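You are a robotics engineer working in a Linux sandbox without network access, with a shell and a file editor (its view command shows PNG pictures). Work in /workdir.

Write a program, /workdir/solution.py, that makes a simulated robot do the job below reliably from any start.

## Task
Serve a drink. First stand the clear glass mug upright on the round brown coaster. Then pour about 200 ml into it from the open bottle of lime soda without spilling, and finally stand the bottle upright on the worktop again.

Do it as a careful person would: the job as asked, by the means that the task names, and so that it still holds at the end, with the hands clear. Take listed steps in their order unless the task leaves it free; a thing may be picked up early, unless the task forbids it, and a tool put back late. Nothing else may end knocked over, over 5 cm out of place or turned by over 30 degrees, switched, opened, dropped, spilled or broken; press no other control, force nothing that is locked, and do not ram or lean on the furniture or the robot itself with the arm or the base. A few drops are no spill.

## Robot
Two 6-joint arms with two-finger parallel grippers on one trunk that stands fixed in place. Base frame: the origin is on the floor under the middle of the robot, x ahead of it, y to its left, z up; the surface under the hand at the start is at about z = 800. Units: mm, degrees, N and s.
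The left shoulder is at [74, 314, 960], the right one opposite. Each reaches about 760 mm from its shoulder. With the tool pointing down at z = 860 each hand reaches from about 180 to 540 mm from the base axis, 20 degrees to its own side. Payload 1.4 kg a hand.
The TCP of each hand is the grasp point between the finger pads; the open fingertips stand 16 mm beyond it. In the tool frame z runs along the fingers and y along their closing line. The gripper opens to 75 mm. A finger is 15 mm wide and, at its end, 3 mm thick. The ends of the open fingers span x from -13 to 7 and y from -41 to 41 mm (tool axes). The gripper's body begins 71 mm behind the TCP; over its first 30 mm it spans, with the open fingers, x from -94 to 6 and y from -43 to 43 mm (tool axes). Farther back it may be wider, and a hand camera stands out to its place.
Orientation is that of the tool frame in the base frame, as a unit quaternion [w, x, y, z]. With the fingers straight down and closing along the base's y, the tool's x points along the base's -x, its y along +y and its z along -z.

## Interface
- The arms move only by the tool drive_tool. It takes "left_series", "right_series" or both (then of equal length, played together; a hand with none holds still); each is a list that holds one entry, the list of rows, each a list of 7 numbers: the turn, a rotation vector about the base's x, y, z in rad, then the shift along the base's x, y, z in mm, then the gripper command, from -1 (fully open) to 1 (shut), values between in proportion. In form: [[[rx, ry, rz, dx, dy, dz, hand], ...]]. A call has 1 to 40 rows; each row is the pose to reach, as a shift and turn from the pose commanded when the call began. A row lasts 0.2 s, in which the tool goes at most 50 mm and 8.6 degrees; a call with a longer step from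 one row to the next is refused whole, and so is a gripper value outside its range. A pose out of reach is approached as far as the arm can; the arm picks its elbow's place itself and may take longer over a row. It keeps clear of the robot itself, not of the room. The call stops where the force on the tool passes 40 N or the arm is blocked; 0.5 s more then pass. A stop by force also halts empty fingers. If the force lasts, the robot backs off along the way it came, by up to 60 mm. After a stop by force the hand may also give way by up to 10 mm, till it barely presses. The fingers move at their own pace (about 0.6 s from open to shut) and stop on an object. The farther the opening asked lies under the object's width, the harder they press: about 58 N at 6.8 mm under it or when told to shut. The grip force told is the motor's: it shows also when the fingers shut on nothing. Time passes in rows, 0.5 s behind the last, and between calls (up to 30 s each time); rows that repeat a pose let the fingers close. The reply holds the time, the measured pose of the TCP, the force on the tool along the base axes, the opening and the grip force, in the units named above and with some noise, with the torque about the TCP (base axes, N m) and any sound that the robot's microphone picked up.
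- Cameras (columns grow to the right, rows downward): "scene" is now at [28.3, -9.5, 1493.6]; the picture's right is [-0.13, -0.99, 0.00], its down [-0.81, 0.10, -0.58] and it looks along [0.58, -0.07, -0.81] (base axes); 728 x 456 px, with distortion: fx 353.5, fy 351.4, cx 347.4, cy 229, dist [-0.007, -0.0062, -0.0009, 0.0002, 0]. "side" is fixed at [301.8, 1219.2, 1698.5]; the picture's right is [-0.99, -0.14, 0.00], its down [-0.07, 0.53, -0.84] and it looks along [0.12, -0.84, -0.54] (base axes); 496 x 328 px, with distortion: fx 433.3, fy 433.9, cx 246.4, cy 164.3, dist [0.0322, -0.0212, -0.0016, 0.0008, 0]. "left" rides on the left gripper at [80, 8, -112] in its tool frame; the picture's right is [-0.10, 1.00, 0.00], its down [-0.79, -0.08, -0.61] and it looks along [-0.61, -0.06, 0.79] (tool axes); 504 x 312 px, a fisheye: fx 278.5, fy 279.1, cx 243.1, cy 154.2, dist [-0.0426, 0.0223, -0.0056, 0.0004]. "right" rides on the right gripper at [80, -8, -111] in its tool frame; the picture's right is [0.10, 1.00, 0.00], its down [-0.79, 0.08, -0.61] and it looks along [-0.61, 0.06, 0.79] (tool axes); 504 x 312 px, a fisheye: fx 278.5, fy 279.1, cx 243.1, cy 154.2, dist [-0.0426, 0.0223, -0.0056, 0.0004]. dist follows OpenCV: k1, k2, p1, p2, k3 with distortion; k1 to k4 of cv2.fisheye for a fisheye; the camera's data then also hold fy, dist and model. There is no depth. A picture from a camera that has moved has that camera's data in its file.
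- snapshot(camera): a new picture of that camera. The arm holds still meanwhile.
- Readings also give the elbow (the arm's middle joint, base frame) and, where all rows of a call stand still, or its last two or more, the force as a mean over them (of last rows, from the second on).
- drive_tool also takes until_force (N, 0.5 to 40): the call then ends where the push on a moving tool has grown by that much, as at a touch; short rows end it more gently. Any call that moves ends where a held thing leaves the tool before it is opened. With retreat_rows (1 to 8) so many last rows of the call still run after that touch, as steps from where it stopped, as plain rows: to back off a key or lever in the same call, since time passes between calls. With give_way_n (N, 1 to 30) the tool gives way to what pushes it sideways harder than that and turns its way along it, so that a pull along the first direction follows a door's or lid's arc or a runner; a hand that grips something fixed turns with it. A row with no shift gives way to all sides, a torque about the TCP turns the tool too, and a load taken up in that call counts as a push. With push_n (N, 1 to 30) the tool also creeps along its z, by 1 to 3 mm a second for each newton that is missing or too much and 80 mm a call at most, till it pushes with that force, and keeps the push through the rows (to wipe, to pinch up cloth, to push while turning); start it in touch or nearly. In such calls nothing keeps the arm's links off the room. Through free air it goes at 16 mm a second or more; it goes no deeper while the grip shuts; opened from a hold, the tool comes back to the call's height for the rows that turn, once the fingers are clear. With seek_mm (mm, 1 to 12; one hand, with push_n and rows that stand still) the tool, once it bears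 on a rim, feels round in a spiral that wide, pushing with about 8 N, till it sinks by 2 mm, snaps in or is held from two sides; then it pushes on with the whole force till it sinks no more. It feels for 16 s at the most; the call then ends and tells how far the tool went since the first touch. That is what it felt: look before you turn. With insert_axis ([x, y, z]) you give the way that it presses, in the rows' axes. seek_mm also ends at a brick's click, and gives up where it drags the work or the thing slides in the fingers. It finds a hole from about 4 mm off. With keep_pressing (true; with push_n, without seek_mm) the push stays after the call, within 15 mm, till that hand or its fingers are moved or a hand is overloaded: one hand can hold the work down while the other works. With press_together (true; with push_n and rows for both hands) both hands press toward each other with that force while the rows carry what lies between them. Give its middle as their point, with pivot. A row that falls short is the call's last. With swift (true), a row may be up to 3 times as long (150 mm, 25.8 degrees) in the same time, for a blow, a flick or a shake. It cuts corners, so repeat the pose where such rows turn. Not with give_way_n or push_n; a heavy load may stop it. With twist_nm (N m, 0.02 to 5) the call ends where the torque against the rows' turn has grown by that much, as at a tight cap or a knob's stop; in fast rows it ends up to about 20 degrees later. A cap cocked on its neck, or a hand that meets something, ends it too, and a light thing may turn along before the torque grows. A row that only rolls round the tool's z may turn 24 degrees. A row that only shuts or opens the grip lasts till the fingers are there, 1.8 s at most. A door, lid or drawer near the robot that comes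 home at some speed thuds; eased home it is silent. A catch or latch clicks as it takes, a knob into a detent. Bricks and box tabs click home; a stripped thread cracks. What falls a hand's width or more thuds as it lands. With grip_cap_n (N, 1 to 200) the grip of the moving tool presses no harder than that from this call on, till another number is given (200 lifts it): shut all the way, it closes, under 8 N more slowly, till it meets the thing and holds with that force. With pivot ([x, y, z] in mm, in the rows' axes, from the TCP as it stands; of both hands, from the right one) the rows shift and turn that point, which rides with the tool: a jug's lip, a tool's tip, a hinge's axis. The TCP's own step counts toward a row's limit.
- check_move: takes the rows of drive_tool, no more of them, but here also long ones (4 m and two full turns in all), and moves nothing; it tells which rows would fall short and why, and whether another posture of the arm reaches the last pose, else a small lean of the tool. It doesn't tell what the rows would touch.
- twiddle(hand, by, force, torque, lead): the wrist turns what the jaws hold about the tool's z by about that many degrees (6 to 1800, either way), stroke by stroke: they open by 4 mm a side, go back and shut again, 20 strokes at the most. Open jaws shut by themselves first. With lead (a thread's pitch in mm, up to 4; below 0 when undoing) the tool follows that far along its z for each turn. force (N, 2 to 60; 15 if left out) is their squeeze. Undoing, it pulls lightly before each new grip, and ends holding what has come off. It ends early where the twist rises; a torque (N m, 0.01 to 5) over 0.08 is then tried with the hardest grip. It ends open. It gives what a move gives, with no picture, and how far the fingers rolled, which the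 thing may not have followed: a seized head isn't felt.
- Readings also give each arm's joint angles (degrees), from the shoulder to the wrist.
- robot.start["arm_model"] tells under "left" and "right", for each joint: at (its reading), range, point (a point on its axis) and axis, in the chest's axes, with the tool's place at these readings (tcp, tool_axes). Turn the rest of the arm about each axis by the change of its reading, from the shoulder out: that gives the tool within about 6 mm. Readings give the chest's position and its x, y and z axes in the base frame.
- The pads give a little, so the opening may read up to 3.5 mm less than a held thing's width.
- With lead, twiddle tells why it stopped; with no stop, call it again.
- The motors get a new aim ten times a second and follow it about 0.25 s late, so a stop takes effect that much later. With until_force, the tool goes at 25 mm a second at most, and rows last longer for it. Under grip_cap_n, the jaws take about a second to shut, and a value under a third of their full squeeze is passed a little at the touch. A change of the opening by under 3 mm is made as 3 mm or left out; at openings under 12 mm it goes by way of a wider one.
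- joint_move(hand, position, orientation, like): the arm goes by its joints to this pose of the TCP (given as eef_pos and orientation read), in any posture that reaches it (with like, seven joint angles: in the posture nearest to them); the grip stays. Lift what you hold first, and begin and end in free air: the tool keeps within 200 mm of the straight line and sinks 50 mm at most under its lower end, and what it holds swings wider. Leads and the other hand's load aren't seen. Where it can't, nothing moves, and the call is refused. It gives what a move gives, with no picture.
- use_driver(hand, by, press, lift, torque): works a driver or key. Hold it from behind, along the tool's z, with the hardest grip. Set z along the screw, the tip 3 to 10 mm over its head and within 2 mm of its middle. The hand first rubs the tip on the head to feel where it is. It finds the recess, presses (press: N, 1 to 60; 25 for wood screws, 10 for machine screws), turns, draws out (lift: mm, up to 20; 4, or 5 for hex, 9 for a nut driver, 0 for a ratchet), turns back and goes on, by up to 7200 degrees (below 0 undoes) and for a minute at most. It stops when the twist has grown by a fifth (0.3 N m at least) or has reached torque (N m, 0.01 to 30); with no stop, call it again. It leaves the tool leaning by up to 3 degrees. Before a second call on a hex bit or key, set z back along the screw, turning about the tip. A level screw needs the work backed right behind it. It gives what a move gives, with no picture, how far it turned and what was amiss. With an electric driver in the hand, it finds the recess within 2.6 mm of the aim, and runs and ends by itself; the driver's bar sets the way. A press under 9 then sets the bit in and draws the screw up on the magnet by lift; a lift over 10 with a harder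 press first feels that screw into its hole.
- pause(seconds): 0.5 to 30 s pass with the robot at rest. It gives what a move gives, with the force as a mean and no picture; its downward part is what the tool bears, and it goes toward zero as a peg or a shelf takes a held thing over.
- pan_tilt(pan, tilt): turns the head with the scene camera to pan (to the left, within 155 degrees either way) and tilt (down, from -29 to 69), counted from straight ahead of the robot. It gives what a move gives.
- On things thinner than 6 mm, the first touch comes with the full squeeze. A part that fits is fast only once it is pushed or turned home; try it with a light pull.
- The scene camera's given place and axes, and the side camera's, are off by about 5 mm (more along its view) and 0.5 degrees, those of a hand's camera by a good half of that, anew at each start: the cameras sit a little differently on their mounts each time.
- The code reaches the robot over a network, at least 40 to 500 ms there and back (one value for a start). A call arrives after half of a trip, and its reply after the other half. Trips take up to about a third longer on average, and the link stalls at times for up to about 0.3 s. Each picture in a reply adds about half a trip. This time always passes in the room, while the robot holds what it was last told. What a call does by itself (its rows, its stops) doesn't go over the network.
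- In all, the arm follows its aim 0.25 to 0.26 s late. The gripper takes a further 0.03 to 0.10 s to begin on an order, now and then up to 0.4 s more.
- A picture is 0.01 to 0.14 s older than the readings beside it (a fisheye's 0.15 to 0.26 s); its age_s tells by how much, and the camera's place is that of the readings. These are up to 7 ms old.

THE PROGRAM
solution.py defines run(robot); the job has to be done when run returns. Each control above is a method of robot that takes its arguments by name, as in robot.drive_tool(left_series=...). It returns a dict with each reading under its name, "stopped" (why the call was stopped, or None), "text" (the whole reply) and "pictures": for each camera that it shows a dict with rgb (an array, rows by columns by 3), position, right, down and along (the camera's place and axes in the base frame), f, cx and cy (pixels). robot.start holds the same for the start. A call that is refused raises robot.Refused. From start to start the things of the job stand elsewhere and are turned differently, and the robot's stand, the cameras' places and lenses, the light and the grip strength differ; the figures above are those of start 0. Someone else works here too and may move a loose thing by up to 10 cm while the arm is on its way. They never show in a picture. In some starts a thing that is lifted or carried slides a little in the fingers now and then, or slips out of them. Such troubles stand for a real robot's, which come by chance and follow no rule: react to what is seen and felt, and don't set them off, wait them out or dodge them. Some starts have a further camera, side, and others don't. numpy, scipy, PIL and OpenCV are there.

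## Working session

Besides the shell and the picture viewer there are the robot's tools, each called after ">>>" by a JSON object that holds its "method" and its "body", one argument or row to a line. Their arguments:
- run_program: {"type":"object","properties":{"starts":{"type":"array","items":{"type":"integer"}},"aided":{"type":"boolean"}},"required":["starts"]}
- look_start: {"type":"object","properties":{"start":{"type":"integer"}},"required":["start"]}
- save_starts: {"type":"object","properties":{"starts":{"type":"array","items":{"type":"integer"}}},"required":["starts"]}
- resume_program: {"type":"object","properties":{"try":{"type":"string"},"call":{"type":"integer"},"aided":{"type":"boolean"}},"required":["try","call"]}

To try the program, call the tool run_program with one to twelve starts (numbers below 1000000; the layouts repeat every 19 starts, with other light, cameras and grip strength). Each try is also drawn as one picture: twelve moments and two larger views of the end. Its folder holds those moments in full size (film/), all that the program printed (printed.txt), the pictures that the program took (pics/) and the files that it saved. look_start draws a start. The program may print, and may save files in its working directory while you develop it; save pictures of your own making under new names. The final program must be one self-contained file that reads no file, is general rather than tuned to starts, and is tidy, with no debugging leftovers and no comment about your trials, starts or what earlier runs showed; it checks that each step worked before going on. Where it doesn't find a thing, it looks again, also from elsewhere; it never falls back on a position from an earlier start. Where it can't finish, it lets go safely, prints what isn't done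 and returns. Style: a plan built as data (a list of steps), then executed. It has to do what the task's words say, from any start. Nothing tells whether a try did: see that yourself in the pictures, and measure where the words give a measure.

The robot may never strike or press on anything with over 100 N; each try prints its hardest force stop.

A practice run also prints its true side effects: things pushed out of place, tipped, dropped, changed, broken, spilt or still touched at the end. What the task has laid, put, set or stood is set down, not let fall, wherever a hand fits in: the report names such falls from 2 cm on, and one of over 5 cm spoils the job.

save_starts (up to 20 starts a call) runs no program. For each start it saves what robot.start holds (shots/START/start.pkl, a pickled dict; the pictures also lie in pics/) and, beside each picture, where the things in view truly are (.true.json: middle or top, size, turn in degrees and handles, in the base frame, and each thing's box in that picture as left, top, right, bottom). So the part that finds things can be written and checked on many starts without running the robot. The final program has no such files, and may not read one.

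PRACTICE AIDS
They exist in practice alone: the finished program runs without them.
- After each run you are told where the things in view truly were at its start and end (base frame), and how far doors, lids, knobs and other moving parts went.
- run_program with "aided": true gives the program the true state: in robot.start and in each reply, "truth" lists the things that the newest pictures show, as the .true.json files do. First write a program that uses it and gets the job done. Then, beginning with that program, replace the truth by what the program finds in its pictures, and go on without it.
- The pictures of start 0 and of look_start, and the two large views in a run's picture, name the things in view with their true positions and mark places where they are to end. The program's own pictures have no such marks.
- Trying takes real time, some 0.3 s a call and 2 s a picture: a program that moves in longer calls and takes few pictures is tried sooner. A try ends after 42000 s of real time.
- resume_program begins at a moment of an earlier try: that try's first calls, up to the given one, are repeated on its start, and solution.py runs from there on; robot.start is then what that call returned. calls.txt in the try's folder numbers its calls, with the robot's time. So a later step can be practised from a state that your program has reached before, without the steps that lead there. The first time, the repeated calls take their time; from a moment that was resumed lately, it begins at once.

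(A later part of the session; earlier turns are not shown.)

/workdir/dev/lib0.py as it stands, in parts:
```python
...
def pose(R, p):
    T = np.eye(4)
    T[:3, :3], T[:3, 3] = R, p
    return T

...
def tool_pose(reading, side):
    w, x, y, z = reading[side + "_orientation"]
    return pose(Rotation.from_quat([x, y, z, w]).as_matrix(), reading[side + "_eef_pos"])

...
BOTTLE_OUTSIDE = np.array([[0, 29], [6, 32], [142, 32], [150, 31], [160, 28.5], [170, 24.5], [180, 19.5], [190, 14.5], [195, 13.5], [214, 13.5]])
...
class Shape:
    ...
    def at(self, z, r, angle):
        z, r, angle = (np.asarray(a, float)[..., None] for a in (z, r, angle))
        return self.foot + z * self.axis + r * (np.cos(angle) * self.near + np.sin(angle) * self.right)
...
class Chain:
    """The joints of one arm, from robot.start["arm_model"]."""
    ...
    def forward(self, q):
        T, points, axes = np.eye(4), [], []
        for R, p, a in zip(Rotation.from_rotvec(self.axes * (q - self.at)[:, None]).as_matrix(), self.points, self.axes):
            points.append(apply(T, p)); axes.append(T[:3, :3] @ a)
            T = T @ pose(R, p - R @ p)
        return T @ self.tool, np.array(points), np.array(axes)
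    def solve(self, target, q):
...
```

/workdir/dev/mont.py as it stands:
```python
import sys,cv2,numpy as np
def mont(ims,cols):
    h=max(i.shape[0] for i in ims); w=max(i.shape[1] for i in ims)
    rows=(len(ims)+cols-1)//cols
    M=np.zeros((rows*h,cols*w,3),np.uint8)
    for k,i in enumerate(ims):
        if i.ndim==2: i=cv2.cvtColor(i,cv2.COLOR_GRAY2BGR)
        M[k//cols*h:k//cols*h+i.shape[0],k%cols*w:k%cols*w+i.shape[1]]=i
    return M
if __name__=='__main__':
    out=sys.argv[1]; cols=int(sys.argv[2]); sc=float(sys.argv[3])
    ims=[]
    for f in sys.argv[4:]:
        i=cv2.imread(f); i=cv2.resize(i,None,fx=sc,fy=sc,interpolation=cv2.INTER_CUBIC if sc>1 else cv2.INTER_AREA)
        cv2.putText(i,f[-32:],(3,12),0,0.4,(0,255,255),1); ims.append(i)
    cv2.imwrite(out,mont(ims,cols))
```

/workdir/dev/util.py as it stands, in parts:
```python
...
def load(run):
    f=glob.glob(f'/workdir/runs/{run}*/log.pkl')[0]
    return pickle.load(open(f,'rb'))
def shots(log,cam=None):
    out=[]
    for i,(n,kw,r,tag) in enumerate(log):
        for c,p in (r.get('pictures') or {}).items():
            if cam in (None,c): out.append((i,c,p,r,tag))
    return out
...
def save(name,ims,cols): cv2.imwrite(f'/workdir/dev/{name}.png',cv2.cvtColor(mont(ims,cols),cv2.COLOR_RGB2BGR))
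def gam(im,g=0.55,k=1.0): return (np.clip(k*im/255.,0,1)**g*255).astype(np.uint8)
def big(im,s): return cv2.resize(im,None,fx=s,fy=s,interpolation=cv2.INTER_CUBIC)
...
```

```bash
cd /workdir/dev; cat rec.py simple.py util.py pp.sh; cat e2.py
```

```text
import pickle, time
class Rec:
    """development only: keeps every reply"""
    def __init__(self, robot):
        self._r = robot; self.start = robot.start; self.Refused = robot.Refused; self.log = [("start", {}, robot.start, "")]; self.tag = ""
    def __getattr__(self, name):
        f = getattr(self._r, name)
        def call(**kw):
            r = f(**kw); self.log.append((name, kw, r, self.tag)); return r
        return call
    def save(self):
        pickle.dump(self.log, open("log.pkl", "wb"))

class Bot:
    def __init__(self, robot):
        self.r = robot; self.last = robot.start; self.grip = {"left": -1.0, "right": -1.0}; self.truth = {}
        self.note(robot.start)
        S = ("left", "right")
        self.dR = {s: np.eye(3) for s in S}; self.dp = {s: np.zeros(3) for s in S}
        self.cmd = {s: tool_pose(self.last, s) for s in S}
        self.mount = {s: np.linalg.inv(self.cmd[s]) @ Camera(robot.start["pictures"][s]).pose for s in S}
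    def note(self, r):
        if "left_eef_pos" in r: self.last = r
        for t in r.get("truth") or []: self.truth[t["name"]] = t
        return r
    def T(self, side):
        H = tool_pose(self.last, side); return pose(H[:3, :3] @ self.dR[side], H[:3, 3] + self.dp[side])
    def raw(self, side, T): return pose(T[:3, :3] @ self.dR[side].T, T[:3, 3] - self.dp[side])
    def play(self, side, poses, **kw):
        for i in range(0, len(poses), 40):
            A = self.cmd[side]
            rows = [[*map(float, rotvec(P[:3, :3] @ A[:3, :3].T)), *map(float, P[:3, 3] - A[:3, 3]), self.grip[side]] for P in poses[i:i + 40]]
            r = self.note(self.r.drive_tool(**{side + "_series": [rows]}, **kw))
            self.cmd[side] = poses[i:i + 40][-1]
            if r["stopped"]: print("STOPPED", r["stopped"]); self.cmd[side] = tool_pose(r, side); break
        return r
    def line(self, side, B, mm=30, deg=6, **kw):
        A = self.cmd[side]
        n = max(np.linalg.norm(B[:3, 3] - A[:3, 3]) / mm, np.degrees(np.linalg.norm(rotvec(B[:3, :3] @ A[:3, :3].T))) / deg)
        n = int(n * 1.5) + 1
        s = np.arange(1, n + 1) / n
        return self.play(side, [blend(A, B, x * x * (3 - 2 * x)) for x in s], **kw)
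    def show(self, side, B):
        N = self.T(side); r = self.last
        print(side, "t=%.1f" % r["clock"], "to", B[:3, 3].round(), "err", (N[:3, 3] - B[:3, 3]).round(1), np.degrees(rotvec(N[:3, :3] @ B[:3, :3].T)).round(1), "F", r[side + "_force"], "gap", r[side + "_finger_gap"])
    def go(self, side, B, tol=None, rel=False, **kw):
        if rel: r = self.nudge(side, B, **kw)
        else: r = self.line(side, self.raw(side, B), **kw)
        self.show(side, B)
        for _ in range(4 if tol else 0):
            if np.linalg.norm(self.T(side)[:3, 3] - B[:3, 3]) < tol: break
            r = self.nudge(side, B); self.show(side, B)
        return r
    def nudge(self, side, B, **kw):
        N = self.T(side); A = self.cmd[side]
        return self.line(side, pose(B[:3, :3] @ N[:3, :3].T @ A[:3, :3], A[:3, 3] + B[:3, 3] - N[:3, 3]), **kw)
    def hand(self, side, g, n=4, **kw):
        self.grip[side] = g
        r = self.note(self.r.drive_tool(**{side + "_series": [[[0, 0, 0, 0, 0, 0, g]] * n]}, **kw))
        print(side, "gap", r[side + "_finger_gap"], r[side + "_gripper_force"], r["stopped"], r[side + "_force"])
        return r
    def snap(self, cam):
        r = self.note(self.r.snapshot(camera=cam))
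        return Camera(r["pictures"][cam])
    def calib(self, side, ref):
        cam = self.snap(side); Mi = np.linalg.inv(self.mount[side]); H = cam.pose @ Mi
        q = register(cam, ref); H1 = cam.pose @ Mi
        self.dR[side] = H[:3, :3].T @ H1[:3, :3]; self.dp[side] = H1[:3, 3] - H[:3, 3]
        print("calib", side, np.round(q, 2), np.degrees(rotvec(self.dR[side])).round(2), self.dp[side].round(1))
    def tell(self, name):
        t = self.truth[name]; print("   truth", {k: v for k, v in t.items() if k not in ("size", "box")})

def run(robot):
    np.set_printoptions(suppress=True)
    rec = Rec(robot)
    try: main(Bot(rec))
    finally: rec.save()
import sys,pickle,json,glob; sys.path.insert(0,'/workdir/dev')
import numpy as np, cv2
from mont import mont
np.set_printoptions(suppress=True,precision=2,linewidth=170)
def load(run):
    f=glob.glob(f'/workdir/runs/{run}*/log.pkl')[0]
    return pickle.load(open(f,'rb'))
def shots(log,cam=None):
    out=[]
    for i,(n,kw,r,tag) in enumerate(log):
        for c,p in (r.get('pictures') or {}).items():
            if cam in (None,c): out.append((i,c,p,r,tag))
    return out
def truth(r): return {t['name']:t for t in r.get('truth',[])}
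def save(name,ims,cols): cv2.imwrite(f'/workdir/dev/{name}.png',cv2.cvtColor(mont(ims,cols),cv2.COLOR_RGB2BGR))
def gam(im,g=0.55,k=1.0): return (np.clip(k*im/255.,0,1)**g*255).astype(np.uint8)
def big(im,s): return cv2.resize(im,None,fx=s,fy=s,interpolation=cv2.INTER_CUBIC)
def facing(cam,foot,half=90,lo=-30,hi=130,s=4):
    """picture resampled on the vertical plane through foot that faces the camera"""
    v=foot-cam.pose[:3,3]; v[2]=0; v/=np.linalg.norm(v); r=np.array([v[1],-v[0],0])
    a,h=np.meshgrid(np.arange(-half,half,1/s),np.arange(hi,lo,-1/s))
    uv=cam.project(foot+a[...,None]*r+h[...,None]*np.array([0,0,1.])).astype(np.float32)
    im=cv2.remap(cam.rgb,uv[...,0],uv[...,1],cv2.INTER_CUBIC)
    def to(P):
        d=P-cam.pose[:3,3]; t=((foot-cam.pose[:3,3])@v)/(d@v); Q=cam.pose[:3,3]+d*t[...,None]-foot
        return np.stack([(Q@r+half)*s,(hi-Q[...,2])*s],-1)
    return im,to
def ticks(im,half,lo,hi,s):
    for h in range(lo//10*10+10,hi,10):
        y=int((hi-h)*s); cv2.line(im,(0,y),(8,y),(255,255,0)); cv2.putText(im,str(h),(9,y+4),0,0.35,(255,255,0))
    for a in range(-half//10*10+10,half,10):
        x=int((a+half)*s); cv2.line(im,(x,0),(x,8),(255,255,0)); cv2.putText(im,str(a),(x-8,20),0,0.3,(255,255,0))
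    return im
def overlay(cam,curves,box=None,s=4,g=0.7,k=1.0,margin=15,col=(255,0,0),flip=None):
    uv=[cam.project(c).reshape(-1,2) for c in curves]; A=np.vstack(uv)
    H,W=cam.rgb.shape[:2]
    x0,y0,x1,y1=box or (int(max(0,A[:,0].min()-margin)),int(max(0,A[:,1].min()-margin)),int(min(W,A[:,0].max()+margin)),int(min(H,A[:,1].max()+margin)))
    im=big(gam(cam.rgb[y0:y1,x0:x1],g,k),s).copy()
    for p in A: cv2.circle(im,(int(round((p[0]-x0+.5)*s-.5)),int(round((p[1]-y0+.5)*s-.5))),1,col,-1)
    return im[::-1,::-1].copy() if (cam.fisheye if flip is None else flip) else im
#!/bin/bash
cut -c1-190 /workdir/runs/$1*/printed.txt | sed "s/truth {'name': //; s/'//g; s/foot_top_z/z/; s/bottle of lime soda/B/; s/glass mug/M/; s/centre: //; s/\.0\b//g; s/  */ /g"

def main(b):
    MUG, BOT = "glass mug", "bottle of lime soda"
    for s in ("left", "right"):
        T = b.T(s); T[2, 3] += 100; r = b.go(s, T)
    b.go("left", pose(aim(30, 20), [300, 440, 1050]))
    b.go("right", pose(aim(-10, 15), [340, -350, 1050]))
    b.note(b.r.pan_tilt(pan=3, tilt=52))
    cam = b.snap("scene"); ref = mottling(cam)[0]
    off = np.r_[search(cam, Channels(cam), coaster_score)[0][0] - b.truth["coaster"]["centre"][:2], 0]; print("offset", off)
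    def now(): b.note(b.r.check_move(left_series=[[[0,0,0,0,0,0,1]]]))
    def mug():
        t = b.truth[MUG]; return np.array([*t["centre"][:2], TOP]) - 19.5 * level(t["yaw"]) + off, t["yaw"]
    def lower(side, name, z):
        for k in range(20):
            now(); gap = b.truth[name]["foot_top_z"][0] - z
            A = b.cmd[side].copy(); A[2, 3] -= max(gap, 0) * 0.7 + 3; b.line(side, A, mm=8)
            print("   lower: gap", gap, "z", b.T(side)[2, 3].round(1), "cmd", A[2, 3].round(1), b.last[side + "_force"])
            if gap <= 0 and A[2, 3] < b.last[side + "_eef_pos"][2] - 2: break
    b.calib("right", ref)
    for attempt in range(3):
        p, yaw = mug(); h = bearing(p - [60, 300, 0])
        b.go("left", pose(aim(h, 25), p - 60 * level(h) + 197 * UP)); b.hand("left", -1); b.calib("left", ref)
        for k in range(2):
            p, yaw = mug(); h = bearing(p - [60, 300, 0])
            side = -1 if math.sin(math.radians(yaw - h)) > 0 else 1
            G = pose(aim(h, 42), p + side * 38 * level(h + 90) + 83 * UP)
            A = G.copy(); A[2, 3] += 50
            b.go("left", A); b.calib("left", ref)
        b.hand("left", -0.2)
        b.go("left", G, tol=2.5, mm=10, rel=True); b.snap("left"); b.tell(MUG)
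        b.r.tag = "pinch"
        b.hand("left", 1.0, 7, grip_cap_n=200); b.snap("left"); b.tell(MUG)
        hold = b.T("left")[:3, 3] - p
        A = b.T("left"); A[2, 3] += 24; b.go("left", A, tol=4, rel=True, mm=10); b.snap("left"); b.tell(MUG)
        co = np.array([*b.truth["coaster"]["centre"][:2], TOP]) + off
        h2 = bearing(co - [60, 300, 0]); Z = turn(UP, h2 - h)
        D = pose(Z @ G[:3, :3], co + Z @ hold + 24 * UP)
        r = b.go("left", D, rel=True, mm=20); now(); b.tell(MUG)
        if r["stopped"] or r["left_finger_gap"] < 1:
            A = b.T("left"); A[2, 3] += 70; b.go("left", A); b.snap("scene"); continue
        b.go("left", D, rel=True, tol=2.5); b.snap("left"); b.snap("scene"); b.tell(MUG)
        lower("left", MUG, 806); break
    b.hand("left", -0.2, 5); b.snap("left"); b.tell(MUG)
    A = b.T("left"); A[2, 3] += 80; b.go("left", A); b.hand("left", -1)
    b.go("left", pose(aim(h2, 30), co - 140 * level(h2) + 120 * UP)); b.calib("left", ref); b.tell(MUG)
    b.r.tag = "bottle"
    for attempt in range(3):
        for pitch, back, up in [(50, 130, 200), (65, 110, 150), (73, 70, 122), (73, 70, 122)]:
            q = np.array([*b.truth[BOT]["centre"][:2], TOP]) + off; h = bearing(q - [60, -300, 0])
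            b.go("right", pose(aim(h, pitch), q - back * level(h) + up * UP), tol=2.5, rel=pitch == 73)
            b.hand("right", -1, 1)
            cam = b.snap("right"); cam.pose = b.T("right") @ b.mount["right"]
            q = np.array([*b.truth[BOT]["centre"][:2], TOP]) + off
            f, a, v = fit_free(cam, Channels(cam), bottle_close, q, UP, 110, soft=5)
            print("bottle fit", (f + 110 * a - q - 110 * UP).round(1), np.degrees(a[:2]).round(1), v)
            if v > 0.45: b.dp["right"] -= f + 110 * a - q - 110 * UP
        b.go("right", pose(aim(h, 73), q + 4 * level(h) + 104 * UP), tol=3, rel=True, mm=12); b.snap("right"); b.tell(BOT)
        b.hand("right", 1.0, 7, grip_cap_n=200); b.snap("right"); b.tell(BOT)
        G = np.linalg.inv(pose(turn(UP, h), q)) @ b.T("right")
        A = b.T("right"); A[2, 3] += 20; b.go("right", A, rel=True, mm=8, tol=4); b.snap("right"); b.tell(BOT)
        p = mug()[0]; hp = bearing(p - [60, -300, 0]) - 12
        def at(tilt):
            R = turn(UP, hp) @ turn([1, 0, 0], -tilt)
            lip = p + np.interp(tilt, [0, 40, 60, 75, 90], [-75, -40, -16, -12, -12]) * level(hp + 90) + np.interp(tilt, [0, 40, 60, 75, 90], [240, 200, 150, 133, 125]) * UP
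            return pose(R, lip - R @ [0, 12, 214]) @ G
        r = b.go("right", at(0), mm=15, rel=True); now(); b.tell(BOT)
        if not r["stopped"] and r["right_finger_gap"] > 45: break
        b.hand("right", -1); A = b.T("right"); b.go("right", pose(A[:3, :3], A[:3, 3] - 90 * A[:3, 2]), mm=12); now()
    b.r.tag = "pour"
    def follow(ts):
        N = b.T("right"); A = b.cmd["right"]
        b.play("right", [pose(A[:3, :3] @ N[:3, :3].T @ at(t)[:3, :3], at(t)[:3, 3] + A[:3, 3] - N[:3, 3]) for t in ts]); b.show("right", at(ts[-1]))
    follow(np.linspace(0, 45, 25)); b.snap("right"); b.snap("left")
    for t in [50, 55, 60, 64, 67, 70, 72, 74, 76, 78, 80, 82, 84]:
        b.r.tag = "pour%d" % t
        b.go("right", at(t), rel=True, deg=0.6); b.snap("left"); b.r.pause(seconds=2); b.snap("left"); b.snap("scene"); b.tell(BOT)
    b.r.tag = "back"
    b.snap("right"); follow(np.linspace(84, 0, 40))
    b.snap("left"); b.snap("right")
    D = pose(turn(UP, h), q + 20 * UP) @ G
    b.go("right", D, mm=15, tol=4, rel=True)
    lower("right", BOT, 800)
    b.hand("right", -1, 5)
    b.go("right", pose(aim(h, 65), q - 110 * level(h) + 140 * UP), mm=15); b.snap("right"); b.snap("scene"); b.tell(MUG)
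```

```bash
cd /workdir; ls runs shots shots/0 runs/004*; cat dev/tab.py; python dev/tab.py; cat dev/mont.py; cat dev/t_scene.py; python - <<'E'
import pickle
s=pickle.load(open('/workdir/shots/0/start.pkl','rb'))
for k,v in s.items():
    if k not in('pictures',): print(k, str(v)[:1500])
E
```

```text
runs:
002_start0
003_start0
004_start1
005_start0

runs/004_start1:
calls.txt
film
film.png
log.pkl
pics
printed.txt
solution.py

shots:
0
1
10
11
12
13
14
15
16
17
18
2
3
4
5
6
7
8
9

shots/0:
pics
start.pkl
import json,pickle,glob
for s in range(19):
    d=pickle.load(open(f'shots/{s}/start.pkl','rb'))
    T={}
    for f in glob.glob(f'shots/{s}/pics/*.true.json'):
        for t in json.load(open(f))['things']: T[t['name']]=t
    g=lambda n:(T[n].get('centre') or T[n].get('top')) if n in T else None
    print(s,'mug',g('glass mug'),T['glass mug']['yaw'],T['glass mug']['size'],'co',g('coaster'),T['coaster']['size'][0],'bot',g('bottle of lime soda'),T['bottle of lime soda']['size'],'cap',g('bottle cap'))
    print('    top',g('main worktop'),T['main worktop']['yaw'],'L',d['left_eef_pos'],'R',d['right_eef_pos'],'side' in d['pictures'],d['head pan, tilt'],d['pictures']['scene']['f'],d['pictures']['scene']['position'],d['pictures']['left']['f'], 'scale',g('kitchen scale tare button'))
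print(set(T))
0 mug [596.0, 353.0, 847.0] 87.0 [119.0, 80.0, 94.0] co [460.0, 65.0, 803.0] 100.0 bot [453.0, -174.0, 907.0] [64.0, 64.0, 214.0] cap [700.0, -170.0, 808.0]
    top [725.0, 0.0, 800.0] 0.0 L [281.1, 579.4, 889.0] R [396.2, -301.5, 884.3] True [-7.3, 54.3] 353.5 [  28.3   -9.5 1493.6] 278.5 scale [694.0, 435.0, 819.0]
1 mug [531.0, 318.0, 847.0] 59.0 [119.0, 80.0, 94.0] co [550.0, 85.0, 803.0] 100.0 bot [435.0, -179.0, 907.0] [64.0, 64.0, 214.0] cap [600.0, -170.0, 808.0]
    top [625.0, 0.0, 800.0] 0.0 L [280.3, 576.9, 888.7] R [399.9, -299.1, 886.2] True [-1.0, 54.9] 369.7 [ 2.8300e+01 -1.3000e+00  1.4928e+03] 278.5 scale [594.0, 435.0, 819.0]
2 mug [542.0, 336.0, 847.0] -94.0 [119.0, 80.0, 94.0] co [498.0, 78.0, 803.0] 100.0 bot [395.0, -120.0, 907.0] [64.0, 64.0, 214.0] cap [650.0, -170.0, 808.0]
    top [675.0, 0.0, 800.0] 0.0 L [264.9, 585.4, 890.8] R [397.2, -300.2, 884.2] True [2.3, 60.7] 365.1 [  21.5    2.7 1485.7] 278.5 scale [644.0, 435.0, 819.0]
3 mug [572.0, 204.0, 847.0] 135.0 [119.0, 80.0, 94.0] co [584.0, -29.0, 803.0] 100.0 bot [559.0, -317.0, 907.0] [64.0, 64.0, 214.0] cap [650.0, -270.0, 808.0]
    top [675.0, -100.0, 800.0] 0.0 L [397.7, 299.2, 885.3] R [397.8, -300.3, 884.6] True [0.7, 48.4] 328.1 [3.4800e+01 1.0000e+00 1.5016e+03] 278.5 scale [644.0, 335.0, 819.0]
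4 mug [642.0, 134.0, 847.0] -91.0 [119.0, 80.0, 94.0] co [428.0, -53.0, 803.0] 100.0 bot [512.0, -249.0, 907.0] [64.0, 64.0, 214.0] cap [700.0, -270.0, 808.0]
    top [725.0, -100.0, 800.0] 0.0 L [396.9, 299.7, 885.5] R [306.5, -301.5, 884.5] True [9.3, 48.4] 371.7 [  33.8   13.  1501.7] 278.5 scale [694.0, 335.0, 819.0]
5 mug [509.0, 224.0, 847.0] -156.0 [119.0, 80.0, 94.0] co [561.0, 75.0, 803.0] 100.0 bot [541.0, -146.0, 907.0] [64.0, 64.0, 214.0] cap [650.0, -170.0, 808.0]
    top [675.0, 0.0, 800.0] 0.0 L [394.6, 300.1, 889.6] R [396.6, -302.0, 884.1] True [0.6, 60.0] 354.9 [2.2400e+01 8.0000e-01 1.4865e+03] 278.5 scale None
6 mug [597.0, 143.0, 847.0] 39.0 [119.0, 80.0, 94.0] co [450.0, -45.0, 803.0] 100.0 bot [501.0, -229.0, 907.0] [64.0, 64.0, 214.0] cap [700.0, -220.0, 808.0]
    top [725.0, -50.0, 800.0] 0.0 L [397.3, 297.7, 885.9] R [307.5, -300.3, 884.9] True [9.4, 58.6] 374.1 [  23.1   11.4 1488.2] 278.5 scale [694.0, 385.0, 819.0]
7 mug [506.0, 344.0, 847.0] -48.0 [119.0, 80.0, 94.0] co [468.0, 77.0, 803.0] 100.0 bot [535.0, -137.0, 907.0] [64.0, 64.0, 214.0] cap [650.0, -170.0, 808.0]
    top [675.0, 0.0, 800.0] 0.0 L [267.9, 587.1, 886.7] R [397.6, -300.7, 884.5] True [25.2, 41.4] 305.1 [  32.4   36.9 1511.9] 278.5 scale [644.0, 435.0, 819.0]
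8 mug [587.0, 206.0, 847.0] -75.0 [119.0, 80.0, 94.0] co [468.0, -35.0, 803.0] 100.0 bot [492.0, -282.0, 907.0] [64.0, 64.0, 214.0] cap [700.0, -220.0, 808.0]
    top [725.0, -50.0, 800.0] 0.0 L [397.0, 302.8, 885.4] R [306.6, -302.0, 884.8] True [8.6, 45.0] 373.3 [  36.9   12.5 1506.6] 278.5 scale [694.0, 385.0, 819.0]
9 mug [513.0, 64.0, 847.0] 12.0 [119.0, 80.0, 94.0] co [584.0, -102.0, 803.0] 100.0 bot [462.0, -286.0, 907.0] [64.0, 64.0, 214.0] cap [650.0, -270.0, 808.0]
    top [675.0, -100.0, 800.0] 0.0 L [399.1, 299.4, 884.5] R [304.8, -299.9, 883.8] True [-1.0, 48.5] 327.0 [ 3.4700e+01 -1.5000e+00  1.5015e+03] 278.5 scale [644.0, 335.0, 819.0]
10 mug [388.0, 230.0, 847.0] -71.0 [119.0, 80.0, 94.0] co [453.0, 79.0, 803.0] 100.0 bot [458.0, -245.0, 907.0] [64.0, 64.0, 214.0] cap [650.0, -220.0, 808.0]
    top [675.0, -50.0, 800.0] 0.0 L [305.0, 300.6, 884.8] R [305.1, -300.4, 884.3] True [9.7, 50.6] 359.4 [  31.6   13.3 1498.5] 278.5 scale [644.0, 385.0, 819.0]
11 mug [429.0, 281.0, 847.0] 103.0 [119.0, 80.0, 94.0] co [619.0, 92.0, 803.0] 100.0 bot [429.0, -162.0, 907.0] [64.0, 64.0, 214.0] cap [650.0, -220.0, 808.0]
    top [675.0, -50.0, 800.0] 0.0 L [289.6, 569.8, 888.2] R [399.7, -300.5, 884.6] True [13.4, 50.6] 354.5 [  30.6   18.3 1498.6] 278.5 scale [644.0, 385.0, 819.0]
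12 mug [587.0, 87.0, 847.0] -42.0 [119.0, 80.0, 94.0] co [357.0, -25.0, 803.0] 100.0 bot [494.0, -68.0, 907.0] [64.0, 64.0, 214.0] cap [600.0, -220.0, 808.0]
    top [625.0, -50.0, 800.0] 0.0 L [397.3, 300.4, 884.8] R [396.7, -302.8, 884.6] True [17.5, 58.5] 397.9 [  21.    21.2 1488.3] 278.5 scale [594.0, 385.0, 819.0]
13 mug [418.0, 145.0, 847.0] -41.0 [119.0, 80.0, 94.0] co [438.0, -111.0, 803.0] 100.0 bot [399.0, -274.0, 907.0] [64.0, 64.0, 214.0] cap [600.0, -270.0, 808.0]
    top [625.0, -100.0, 800.0] 0.0 L [397.9, 302.8, 888.3] R [497.9, -297.6, 888.1] True [5.9, 56.2] 326.6 [  26.4    7.5 1491.2] 278.5 scale [594.0, 335.0, 819.0]
14 mug [404.0, 155.0, 847.0] 86.0 [119.0, 80.0, 94.0] co [545.0, 44.0, 803.0] 100.0 bot [450.0, -256.0, 907.0] [64.0, 64.0, 214.0] cap [650.0, -220.0, 808.0]
    top [675.0, -50.0, 800.0] 0.0 L [397.8, 298.5, 884.7] R [306.1, -299.8, 884.4] True [18.6, 44.9] 318.2 [  33.6   26.7 1506.7] 278.5 scale [644.0, 385.0, 819.0]
15 mug [623.0, 220.0, 847.0] -142.0 [119.0, 80.0, 94.0] co [588.0, 53.0, 803.0] 100.0 bot [572.0, -101.0, 907.0] [64.0, 64.0, 214.0] cap [700.0, -220.0, 808.0]
    top [725.0, -50.0, 800.0] 0.0 L [398.0, 297.5, 885.2] R [397.7, -298.7, 884.3] True [23.2, 43.3] 396.8 [  32.4   33.6 1509. ] 278.5 scale [694.0, 385.0, 819.0]
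16 mug [566.0, 150.0, 847.0] 71.0 [119.0, 80.0, 94.0] co [479.0, -8.0, 803.0] 100.0 bot [445.0, -215.0, 907.0] [64.0, 64.0, 214.0] cap [650.0, -220.0, 808.0]
    top [675.0, -50.0, 800.0] 0.0 L [397.2, 302.7, 885.0] R [306.0, -301.6, 884.2] True [4.3, 50.8] 341.8 [  32.3    5.8 1498.4] 278.5 scale [644.0, 385.0, 819.0]
17 mug [486.0, 200.0, 847.0] -128.0 [119.0, 80.0, 94.0] co [503.0, -18.0, 803.0] 100.0 bot [523.0, -173.0, 907.0] [64.0, 64.0, 214.0] cap [600.0, -170.0, 808.0]
    top [625.0, 0.0, 800.0] 0.0 L [397.8, 299.0, 885.7] R [397.2, -300.8, 884.6] True [0.2, 48.2] 397.7 [3.500e+01 3.000e-01 1.502e+03] 278.5 scale [594.0, 435.0, 819.0]
18 mug [617.0, 160.0, 847.0] -102.0 [119.0, 80.0, 94.0] co [530.0, -45.0, 803.0] 100.0 bot [565.0, -176.0, 907.0] [64.0, 64.0, 214.0] cap [650.0, -270.0, 808.0]
    top [675.0, -100.0, 800.0] 0.0 L [397.8, 300.1, 885.4] R [397.9, -300.0, 884.9] True [18.3, 54.9] 393.9 [  24.5   23.3 1492.9] 278.5 scale [644.0, 335.0, 819.0]
{'bottle cap', 'kitchen scale', 'bottle of lime soda', 'glass mug', 'main worktop', 'kitchen scale tare button', 'grey and yellow cloth', 'kettle switch', 'coaster', 'top drawer'}
import sys,cv2,numpy as np
def mont(ims,cols):
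    h=max(i.shape[0] for i in ims); w=max(i.shape[1] for i in ims)
    rows=(len(ims)+cols-1)//cols
    M=np.zeros((rows*h,cols*w,3),np.uint8)
    for k,i in enumerate(ims):
        if i.ndim==2: i=cv2.cvtColor(i,cv2.COLOR_GRAY2BGR)
        M[k//cols*h:k//cols*h+i.shape[0],k%cols*w:k%cols*w+i.shape[1]]=i
    return M
if __name__=='__main__':
    out=sys.argv[1]; cols=int(sys.argv[2]); sc=float(sys.argv[3])
    ims=[]
    for f in sys.argv[4:]:
        i=cv2.imread(f); i=cv2.resize(i,None,fx=sc,fy=sc,interpolation=cv2.INTER_CUBIC if sc>1 else cv2.INTER_AREA)
        cv2.putText(i,f[-32:],(3,12),0,0.4,(0,255,255),1); ims.append(i)
    cv2.imwrite(out,mont(ims,cols))
import sys,time; sys.path.insert(0,'/workdir/dev')
from util import *; from lib0 import *
for s in map(int,sys.argv[1:]):
    d=pickle.load(open(f'/workdir/shots/{s}/start.pkl','rb'))
    T={}
    for f in glob.glob(f'/workdir/shots/{s}/pics/*.true.json'):
        for t in json.load(open(f))['things']: T[t['name']]=t
    cam=Camera(d['pictures']['scene']); ch=Channels(cam); t0=time.time()
    m=T['glass mug']; out=f'{s:3d}'
    for nm,sc,tr in(('co',coaster_score,T['coaster']['centre'][:2]),('bo',bottle_score,T['bottle of lime soda']['centre'][:2]),('mug',mug_score,(np.array(m['centre'])-19.5*level(m['yaw']))[:2])):
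        f=search(cam,ch,sc); e=f[0][0]-tr
        if nm=='co': e0=e
        else: e=e-e0
        out+=f' | {nm} {e[0]:6.1f} {e[1]:6.1f} s {f[0][1]:.2f} 2nd {f[1][1]:.2f}'
    print(out,f[1][0].round(),mug_score(cam,ch,on_top(f[0][0][None]),UP,parts=True).ravel(),'%.1fs'%(time.time()-t0))
stopped None
text clock: 0.0
left_eef_pos: [281.1, 579.4, 889.0]
left_orientation: [0.004, -0.001, 1.0, 0.008]
left_force: [0.5, -1.0, 0.0]
left_wrist_torque: [-0.01, -0.01, -0.01]
left_finger_gap: 75.0
left_gripper_force: 0.0
left_joint angles: [-46.4, 26.5, 0.0, 92.6, 59.9, 90.3, -46.3]
left_elbow: [155.2, 399.9, 1196.0]
right_eef_pos: [396.2, -301.5, 884.3]
right_orientation: [-0.002, -0.002, 1.0, -0.002]
right_force: [-0.1, 0.5, -0.2]
right_wrist_torque: [0.02, -0.01, -0.01]
right_finger_gap: 75.0
right_gripper_force: 0.0
right_joint angles: [-0.1, 26.8, 0.0, 93.3, 60.1, 90.2, -0.3]
right_elbow: [199.1, -300.1, 1196.1]
chest position: [-0.0, 0.1, 960.0]
chest axes: [[1.0, 0.0, 0.0], [0.0, 1.0, 0.0], [0.0, 0.0, 1.0]]
head pan, tilt: [-7.3, 54.3]
clock 0.0
left_eef_pos [281.1, 579.4, 889.0]
left_orientation [0.004, -0.001, 1.0, 0.008]
left_force [0.5, -1.0, 0.0]
left_wrist_torque [-0.01, -0.01, -0.01]
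left_finger_gap 75.0
left_gripper_force 0.0
left_joint angles [-46.4, 26.5, 0.0, 92.6, 59.9, 90.3, -46.3]
left_elbow [155.2, 399.9, 1196.0]
right_eef_pos [396.2, -301.5, 884.3]
right_orientation [-0.002, -0.002, 1.0, -0.002]
right_force [-0.1, 0.5, -0.2]
right_wrist_torque [0.02, -0.01, -0.01]
right_finger_gap 75.0
right_gripper_force 0.0
right_joint angles [-0.1, 26.8, 0.0, 93.3, 60.1, 90.2, -0.3]
right_elbow [199.1, -300.1, 1196.1]
chest position [-0.0, 0.1, 960.0]
chest axes [[1.0, 0.0, 0.0], [0.0, 1.0, 0.0], [0.0, 0.0, 1.0]]
head pan, tilt [-7.3, 54.3]
arm_model {'left': {'at': [-46.39, 26.49, 0.0, 92.59, 59.88, 90.29, -46.26], 'range': [[-148.0, 173.0], [-88.0, 118.0], [0.0, 0.0], [2.0, 175.0], [-88.0, 88.0], [2.0, 178.0], [-118.0, 118.0]], 'point': [[60.0, 300.0, -40.9], [73.8, 314.5, 0.0], [73.8, 314.5, 0.0], [155.0, 399.7, 236.3], [322.8, 575.9, 169.6], [351.0, 605.5, 96.3], [324.0, 577.4, 60.3]], 'axis': [[0.0, 0.0, -1.0], [-0.7241, 0.6897, 0.0], [0.0, 0.0, 0.0], [-0.7241, 0.6897, 0.0], [-0.7241, 0.6897, 0.0], [0.6896, 0.7239, 0.0181], [-0.0088, -0.0166, 0.9998]], 'slides': [False, False, False, False, False, False, False], 'tcp': [281.2, 579.5, -71.0], 'tool_axes': [[-1.0, -0.0022, -0.0088], [-0.0024, 0.9999, 0.0166], [0.0088, 0.0166, -0.9998]]}, 'right': {'at': [-0.12, 26.82, 0.0, 93.33, 60.05, 90.17, -0.3], 'range': [[-148.0, 173.0], [-88.0, 118.0], [0.0, 0.0], [2.0, 175.0], [-88.0, 88.0], [2.0, 178.0], [-118.0, 118.0]], 'point': [[60.0, -300.0, -40.9], [80.0, -300.0, 0.0], [80.0, -300.0, 0.0], [199.1, -300.3, 235.6], [441.1, -300.8, 164.4], [480.4, -300.9, 90.3], [440.7, -300.9, 55.1]], 'axis': [[0.0, 0.0, 1.0], [0.0021, 1.0, 0.0], [0.0, 0.0, 0.0], [0.0021, 1.0, 0.0], [0.0021, 1.0, 0.0], [-1.0, 0.0021, 0.0035], [-0.0035, -0.003, -1.0]], 'slides': [False, False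, False, False, False, False, False], 'tcp': [396.3, -301.4, -75.7], 'tool_axes': [[-1.0, -0.0031, 0.0035], [-0.0031, 1.0, -0.003], [-0.0035, -0.003, -1.0]]}}
```

View /workdir/start0/pics/000_scene.png

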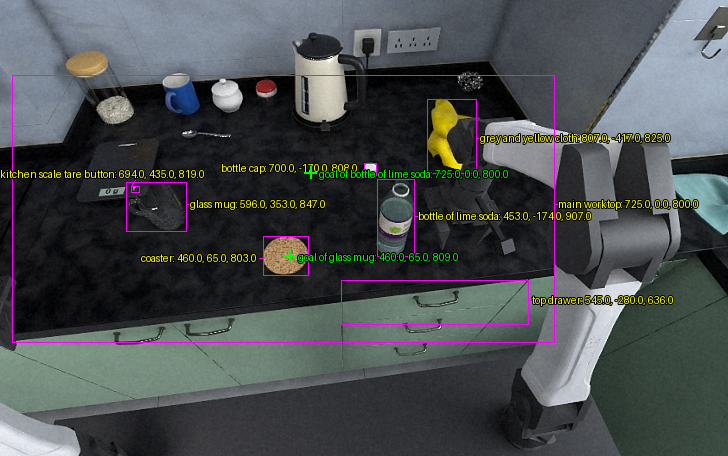

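```bash
cd /workdir/dev; cat > a1.py <<'E'
from util import *; from lib0 import *
import sys
log=load(sys.argv[1]); side=sys.argv[2]; st=log[0][2]
ch=Chain(st,side); cmd=tool_pose(st,side); q=ch.at.copy(); qprev=q.copy()
for i,(n,kw,r,tag) in enumerate(log):
    if side+'_eef_pos' not in r: continue
    moved=False
    if n=='drive_tool' and side+'_series' in kw:
        row=kw[side+'_series'][0][-1]; moved=True
        cmd=pose(Rotation.from_rotvec(row[:3]).as_matrix()@cmd[:3,:3],cmd[:3,3]+row[3:6])
        if r['stopped']: cmd=tool_pose(r,side)
    qr=np.radians(r[side+'_joint angles'])[ch.real]
    q,m=ch.solve(tool_pose(r,side),qr); c,m2=ch.solve(cmd,qr)
    T,P,A=ch.forward(q)
    tau=(np.cross(A,T[:3,3]-P)@r[side+'_force'])/1000+A@r[side+'_wrist_torque']
    lever=np.cross(A,T[:3,3]-P)[:,2]
    if (moved or n=='pause') and i>=int(sys.argv[3]): print(f'{i:3d} {tag[:6]:6s}{n[:2]}',' '.join('%5.2f'%x for x in np.degrees(c-q)),'|',''.join('+' if d>0.1 else '-' if d<-0.1 else '0' for d in np.degrees(q-qprev)),'|',' '.join('%5.2f'%x for x in tau),'| %4.0f'%lever[3], '%.2f'%np.degrees(np.abs(q-qr).max()))
    qprev=q
E
python a1.py 004 right 0
python - <<'E'
import sys; sys.path.insert(0,'/workdir/dev')
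from lib0 import *
z=np.arange(2.5,214,1.0); r=np.interp(z,*BOTTLE_OUTSIDE.T)-0.8
def V(th):
    t=math.radians(th); lip=214*math.cos(t)-r[-1]*math.sin(t)
    u=np.clip((lip-z*math.cos(t))/math.sin(t)/r,-1,1)
    return (r*r*(np.arcsin(u)+u*np.sqrt(1-u*u)+np.pi/2)).sum()/1000
print([(t,round(V(t))) for t in (30,45,55,60,65,70,72,74,76,78,80,82,84,86,88,90,92)])
print([(h,round((np.pi*r*r)[z<h].sum()/1000)) for h in (120,130,141,150,160,170,180,214)])
E
```

```text
  2       dr -0.04 -0.13 -0.65  0.43 -0.11 -0.04 | 0--++0 |  0.15  0.58  0.78  0.29 -0.07  0.04 |   43 0.05
  4       dr -0.16 -0.66  0.28 -0.41 -0.26  0.16 | --+--0 |  0.51 -0.03 -0.15 -0.09 -0.29  0.11 |  -16 0.16
 48 bottledr  0.58 -0.35  0.53 -0.67  0.30 -0.06 | +-+--- | -0.25 -0.46 -1.15 -0.56  0.17 -0.04 | -171 0.09
 49 bottledr  0.58 -0.34  0.51 -0.65  0.30 -0.06 | 000000 | -0.36 -0.43 -1.17 -0.62  0.23 -0.02 | -171 0.09
 51 bottledr -0.05  0.19  0.49 -0.68 -0.27  0.11 | +-+-++ | -0.71 -0.51 -0.53 -0.06  0.43 -0.18 | -211 0.05
 52 bottledr -0.06  0.22  0.47 -0.68 -0.28  0.11 | 000000 | -0.40 -0.49 -0.93 -0.36  0.25 -0.14 | -211 0.11
 54 bottledr  0.35  0.30  0.14 -0.05  0.11  0.11 | -++--- | -0.05 -0.51 -0.35 -0.24  0.07  0.03 | -227 0.09
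 55 bottledr  0.18  0.31  0.15 -0.23 -0.06  0.04 | +00++0 | -0.24 -0.27 -0.04 -0.08  0.13 -0.07 | -226 0.26
 57 bottledr  0.25 -0.37  0.07  0.94  0.09 -0.10 | 0-0+00 | -0.10 -0.04 -0.73 -0.30  0.04 -0.04 | -227 0.11
 58 bottledr  0.25 -0.40  0.05  0.99  0.09 -0.10 | 000000 | -0.56  0.41  0.08  0.12  0.27 -0.09 | -227 0.16
 60 bottledr  0.22  0.25 -0.47  0.26  0.23 -0.19 | -+---- | -0.49 -0.34 -0.08 -0.12  0.20 -0.06 | -225 0.07
 61 bottledr  0.34  0.60 -0.55 -0.21  0.50 -0.19 | 0+-000 | -0.33 -0.34  0.59  0.06  0.15 -0.06 | -226 0.06
 63 bottledr  0.08  0.50 -0.31 -0.28 -0.02 -0.18 | +0-0+0 | -0.32 -0.50  0.53 -0.02  0.09 -0.03 | -226 0.13
 65 bottledr  0.18 -1.05 -0.87 -1.41  0.10 -0.08 | ---+-0 |  0.04  2.05  2.03  1.09 -0.02  0.03 | -220 0.04
 66 bottledr -0.02 -1.60 -1.39 -3.92 -0.15 -0.07 | +--++0 | -0.03  2.37  2.10  1.21  0.02 -0.03 | -220 0.11
 67 bottledr -0.13 -1.62 -1.53 -6.02 -0.33  0.08 | 0---00 | -0.61  2.67  3.97  2.00  0.25 -0.09 | -222 0.15
 68 bottledr -0.28 -1.54 -1.54 -6.45 -0.64  0.16 | 0-0-+0 | -0.31  1.57  2.10  1.11  0.12 -0.09 | -225 0.17
 70 bottledr  0.09 -1.10 -2.16 -4.59 -0.14 -0.07 | ++-+++ | -0.54  2.24  2.91  1.29  0.17 -0.04 | -228 0.06
 72 pour  dr  0.23 -1.05 -1.70 -5.99  0.90 -1.55 | ++--+- | -0.41  1.95  2.12  0.95  0.22  0.12 | -213 0.04
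 75 pour50dr -0.07 -1.70 -0.86 -5.55  0.44 -1.48 | -++--- |  0.04  2.06  0.97  0.68 -0.20  0.22 | -217 0.10
 77 pour50pa -0.07 -1.71 -0.84 -5.63  0.40 -1.55 | 000000 |  0.35  2.43  1.22  0.79 -0.28  0.25 | -217 0.06
 80 pour55dr  0.09 -1.10 -1.12 -5.50  0.95 -1.86 | +++-+- | -0.20  1.63  1.30  0.67  0.00  0.15 | -216 0.13
 82 pour55pa  0.06 -1.18 -1.13 -5.38  0.83 -1.79 | 000-+0 | -0.05  0.91  0.57  0.36 -0.11  0.12 | -216 0.09
 85 pour60dr  0.18 -0.84 -1.49 -5.92  0.73 -1.82 | ++0-+- | -0.90  1.34  1.40  0.65  0.24  0.16 | -213 0.03
 87 pour60pa  0.17 -0.83 -1.47 -5.95  0.72 -1.82 | 000000 | -0.65  1.60  1.75  0.77  0.22  0.17 | -213 0.07
 90 pour64dr  0.16 -0.85 -1.58 -4.80  0.43 -1.94 | ++--+- | -0.78  1.06  1.76  0.51  0.48  0.20 | -213 0.15
 92 pour64pa  0.15 -0.88 -1.52 -4.83  0.42 -1.94 | 000000 | -0.79  1.07  1.81  0.55  0.47  0.21 | -213 0.16
 95 pour67dr  0.23 -0.65 -1.27 -4.40  0.75 -2.44 | 000-0- | -0.75  1.24  1.05  0.55  0.16  0.27 | -213 0.09
 97 pour67pa  0.20 -0.67 -1.26 -4.39  0.72 -2.44 | 000000 | -0.15  0.91  1.13  0.43  0.07  0.31 | -213 0.09
100 pour70dr  0.18 -0.20 -0.96 -4.07  1.02 -2.52 | ++0-+- | -0.20  0.22  1.20  0.29  0.36  0.24 | -213 0.08
102 pour70pa  0.18 -0.17 -0.96 -4.10  1.02 -2.52 | 000000 | -0.62  0.12  0.62  0.22  0.23  0.24 | -213 0.12
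105 pour72dr  0.17  0.12 -0.70 -2.93  1.27 -2.83 | 0+0-+- | -0.06 -1.16 -0.05 -0.21  0.15  0.25 | -212 0.04
107 pour72pa  0.16  0.09 -0.65 -2.90  1.21 -2.86 | 000000 | -0.11 -0.45  0.16 -0.02  0.08  0.33 | -212 0.05
110 pour74dr  0.06  0.39 -0.36 -1.32  1.16 -2.99 | ++0-+- | -0.14 -1.40 -0.32 -0.35  0.14  0.36 | -211 0.11
112 pour74pa  0.10  0.40 -0.37 -1.34  1.21 -2.99 | 000000 | -0.38 -0.85 -0.19 -0.17  0.10  0.36 | -211 0.06
115 pour76dr -0.04  0.73 -0.07  0.23  0.97 -3.66 | ++0-+- |  0.28 -0.72  0.18 -0.14  0.12  0.51 | -211 0.03
117 pour76pa -0.05  0.72 -0.05  0.22  0.96 -3.66 | 000000 | -0.16 -1.21 -0.22 -0.34  0.15  0.46 | -211 0.05
120 pour78dr -0.06  1.15  0.23  1.63  0.90 -4.01 | 000-0- | -0.02 -1.72 -0.64 -0.49  0.12  0.54 | -210 0.08
122 pour78pa -0.07  1.14  0.25  1.62  0.89 -4.01 | 000000 | -0.32 -1.69 -0.59 -0.49  0.20  0.54 | -210 0.08
125 pour80dr -0.15  1.62  0.51  2.97  0.86 -3.71 | +00-+- | -0.37 -2.44 -0.66 -0.74  0.34  0.56 | -210 0.17
127 pour80pa -0.12  1.62  0.52  2.97  0.90 -3.71 | 000000 | -0.30 -2.36 -1.06 -0.71  0.20  0.51 | -210 0.13
130 pour82dr -0.17  2.16  0.61  4.15  0.91 -3.55 | 000-0- | -0.30 -3.36 -1.63 -1.16  0.25  0.53 | -210 0.14
132 pour82pa -0.18  2.14  0.63  4.16  0.90 -3.55 | 000000 |  0.06 -3.16 -1.50 -1.04  0.13  0.50 | -210 0.12
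135 pour84dr -0.16  2.48  0.88  5.38  0.92 -3.38 | 0+--+- |  0.93 -4.85 -2.71 -1.55 -0.12  0.44 | -209 0.33
137 pour84pa -0.20  2.48  0.91  5.35  0.88 -3.38 | 000000 |  0.22 -3.31 -1.59 -1.08  0.08  0.55 | -209 0.29
141 back  dr  0.62  0.52  0.56  3.70 -2.54  1.73 | ---+-+ | -0.57 -0.28  0.22  0.08  0.30 -0.20 | -205 0.14
144 back  dr -0.34 -0.23  0.67  0.53 -0.11 -0.05 | --+--+ |  0.52  0.80 -0.19  0.14 -0.19  0.06 | -220 0.18
145 back  dr -0.52 -0.63 -0.41 -1.46  0.75 -0.61 | -000+- |  0.48  1.85  1.97  1.09 -0.26  0.14 | -220 0.10
146 back  dr -0.14 -0.76 -1.17 -3.94  0.34 -0.32 | -+-++- |  0.51  0.62  0.99  0.54 -0.24  0.04 | -220 0.19
147 back  dr  0.09 -0.65 -1.37 -4.33 -0.19  0.18 | +0--+- |  0.20  1.59  1.50  0.89 -0.07 -0.03 | -225 0.12
148 back  dr  0.06 -0.97 -1.24 -4.17 -0.49  0.35 | +0---+ | -0.49  1.21  1.23  0.74  0.23 -0.07 | -226 0.05
150 back  dr  0.02 -0.45 -0.41 -4.76 -0.29  0.26 | 0++--0 |  0.29  0.23  0.11  0.12 -0.10 -0.04 | -227 0.21
152 back  dr  0.04 -0.29 -0.39 -4.93 -0.26  0.27 | 0++-00 | -0.14 -0.12 -0.18 -0.05  0.06 -0.05 | -227 0.18
154 back  dr  0.04 -0.14 -0.41 -4.90 -0.27  0.30 | 0++-00 |  0.28 -0.21 -0.20 -0.08 -0.12 -0.01 | -227 0.18
156 back  dr  0.09 -0.34 -0.32 -4.30 -0.29  0.31 | 0++-00 |  0.52 -0.28  0.75  0.19 -0.20  0.07 | -228 0.21
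158 back  dr -0.00 -0.19 -0.23 -3.95 -0.23  0.25 | 0++-00 | -0.13 -0.55 -0.27 -0.23  0.07 -0.09 | -229 0.06
160 back  dr  0.02 -0.08 -0.15 -3.56 -0.13  0.29 | 0++-00 | -0.10 -0.78 -0.72 -0.40  0.03 -0.06 | -230 0.16
162 back  dr  0.11  0.17 -0.08 -3.40 -0.12  0.30 | 0++-00 | -0.13 -0.61 -0.49 -0.27  0.07 -0.05 | -231 0.08
164 back  dr -0.03  0.29 -0.15 -2.71 -0.35  0.33 | +++-+0 | -0.21 -0.87 -0.37 -0.32  0.09 -0.05 | -232 0.16
166 back  dr  0.10  0.45  0.02 -2.55 -0.13  0.36 | -+0--0 | -0.22 -0.47 -0.25 -0.16  0.07 -0.06 | -232 0.21
168 back  dr  0.11  0.48 -0.01 -1.88 -0.12  0.32 | 0++-00 | -0.02 -1.27 -1.04 -0.67 -0.02 -0.02 | -233 0.07
170 back  dr  0.10  0.47  0.20 -1.50 -0.21  0.34 | 0+0-00 | -0.17 -1.78 -1.52 -0.99  0.05 -0.05 | -234 0.14
172 back  dr  0.01  0.60  0.20 -1.03 -0.30  0.28 | 0++-00 | -0.30 -1.00 -0.80 -0.53  0.14 -0.07 | -234 0.11
174 back  dr  0.03  0.67  0.17 -0.43 -0.35  0.31 | 0++-00 | -0.31 -1.10 -0.89 -0.57  0.12 -0.07 | -235 0.16
175 back  dr  0.01  0.63  0.23 -0.62 -0.30  0.37 | 000+00 | -0.17 -1.23 -0.75 -0.67  0.07 -0.03 | -235 0.10
176 back  dr -0.34 -0.35 -0.39  0.54 -0.47 -0.35 | +-++++ |  0.72  0.87  1.57  0.65 -0.42  0.07 | -210 0.32
[(30, 529), (45, 527), (55, 521), (60, 512), (65, 498), (70, 475), (72, 461), (74, 445), (76, 423), (78, 393), (80, 354), (82, 310), (84, 263), (86, 216), (88, 169), (90, 125), (92, 84)]
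[(120, 360), (130, 391), (141, 424), (150, 451), (160, 477), (170, 498), (180, 512), (214, 533)]
```

```bash
cd /workdir/dev; python - <<'E'
from util import *; from lib0 import *
log=load('004')
S=[s for s in shots(log,'left') if s[0]>44]
print([(s[0],s[4]) for s in S])
ims=[]
for k in (0,14,18,22,27,28):
    i,c,p,r,tag=S[min(k,len(S)-1)]
    im=gam(p['rgb'][::-1,::-1],0.7)
    ims.append(big(im[70:300,120:380],2).copy()); cv2.putText(ims[-1],tag,(5,15),0,0.5,(255,255,0))
save('m1',ims,3)
E
```

```text
[(47, 'pinch'), (74, 'pour'), (76, 'pour50'), (78, 'pour50'), (81, 'pour55'), (83, 'pour55'), (86, 'pour60'), (88, 'pour60'), (91, 'pour64'), (93, 'pour64'), (96, 'pour67'), (98, 'pour67'), (101, 'pour70'), (103, 'pour70'), (106, 'pour72'), (108, 'pour72'), (111, 'pour74'), (113, 'pour74'), (116, 'pour76'), (118, 'pour76'), (121, 'pour78'), (123, 'pour78'), (126, 'pour80'), (128, 'pour80'), (131, 'pour82'), (133, 'pour82'), (136, 'pour84'), (138, 'pour84'), (142, 'back')]
```

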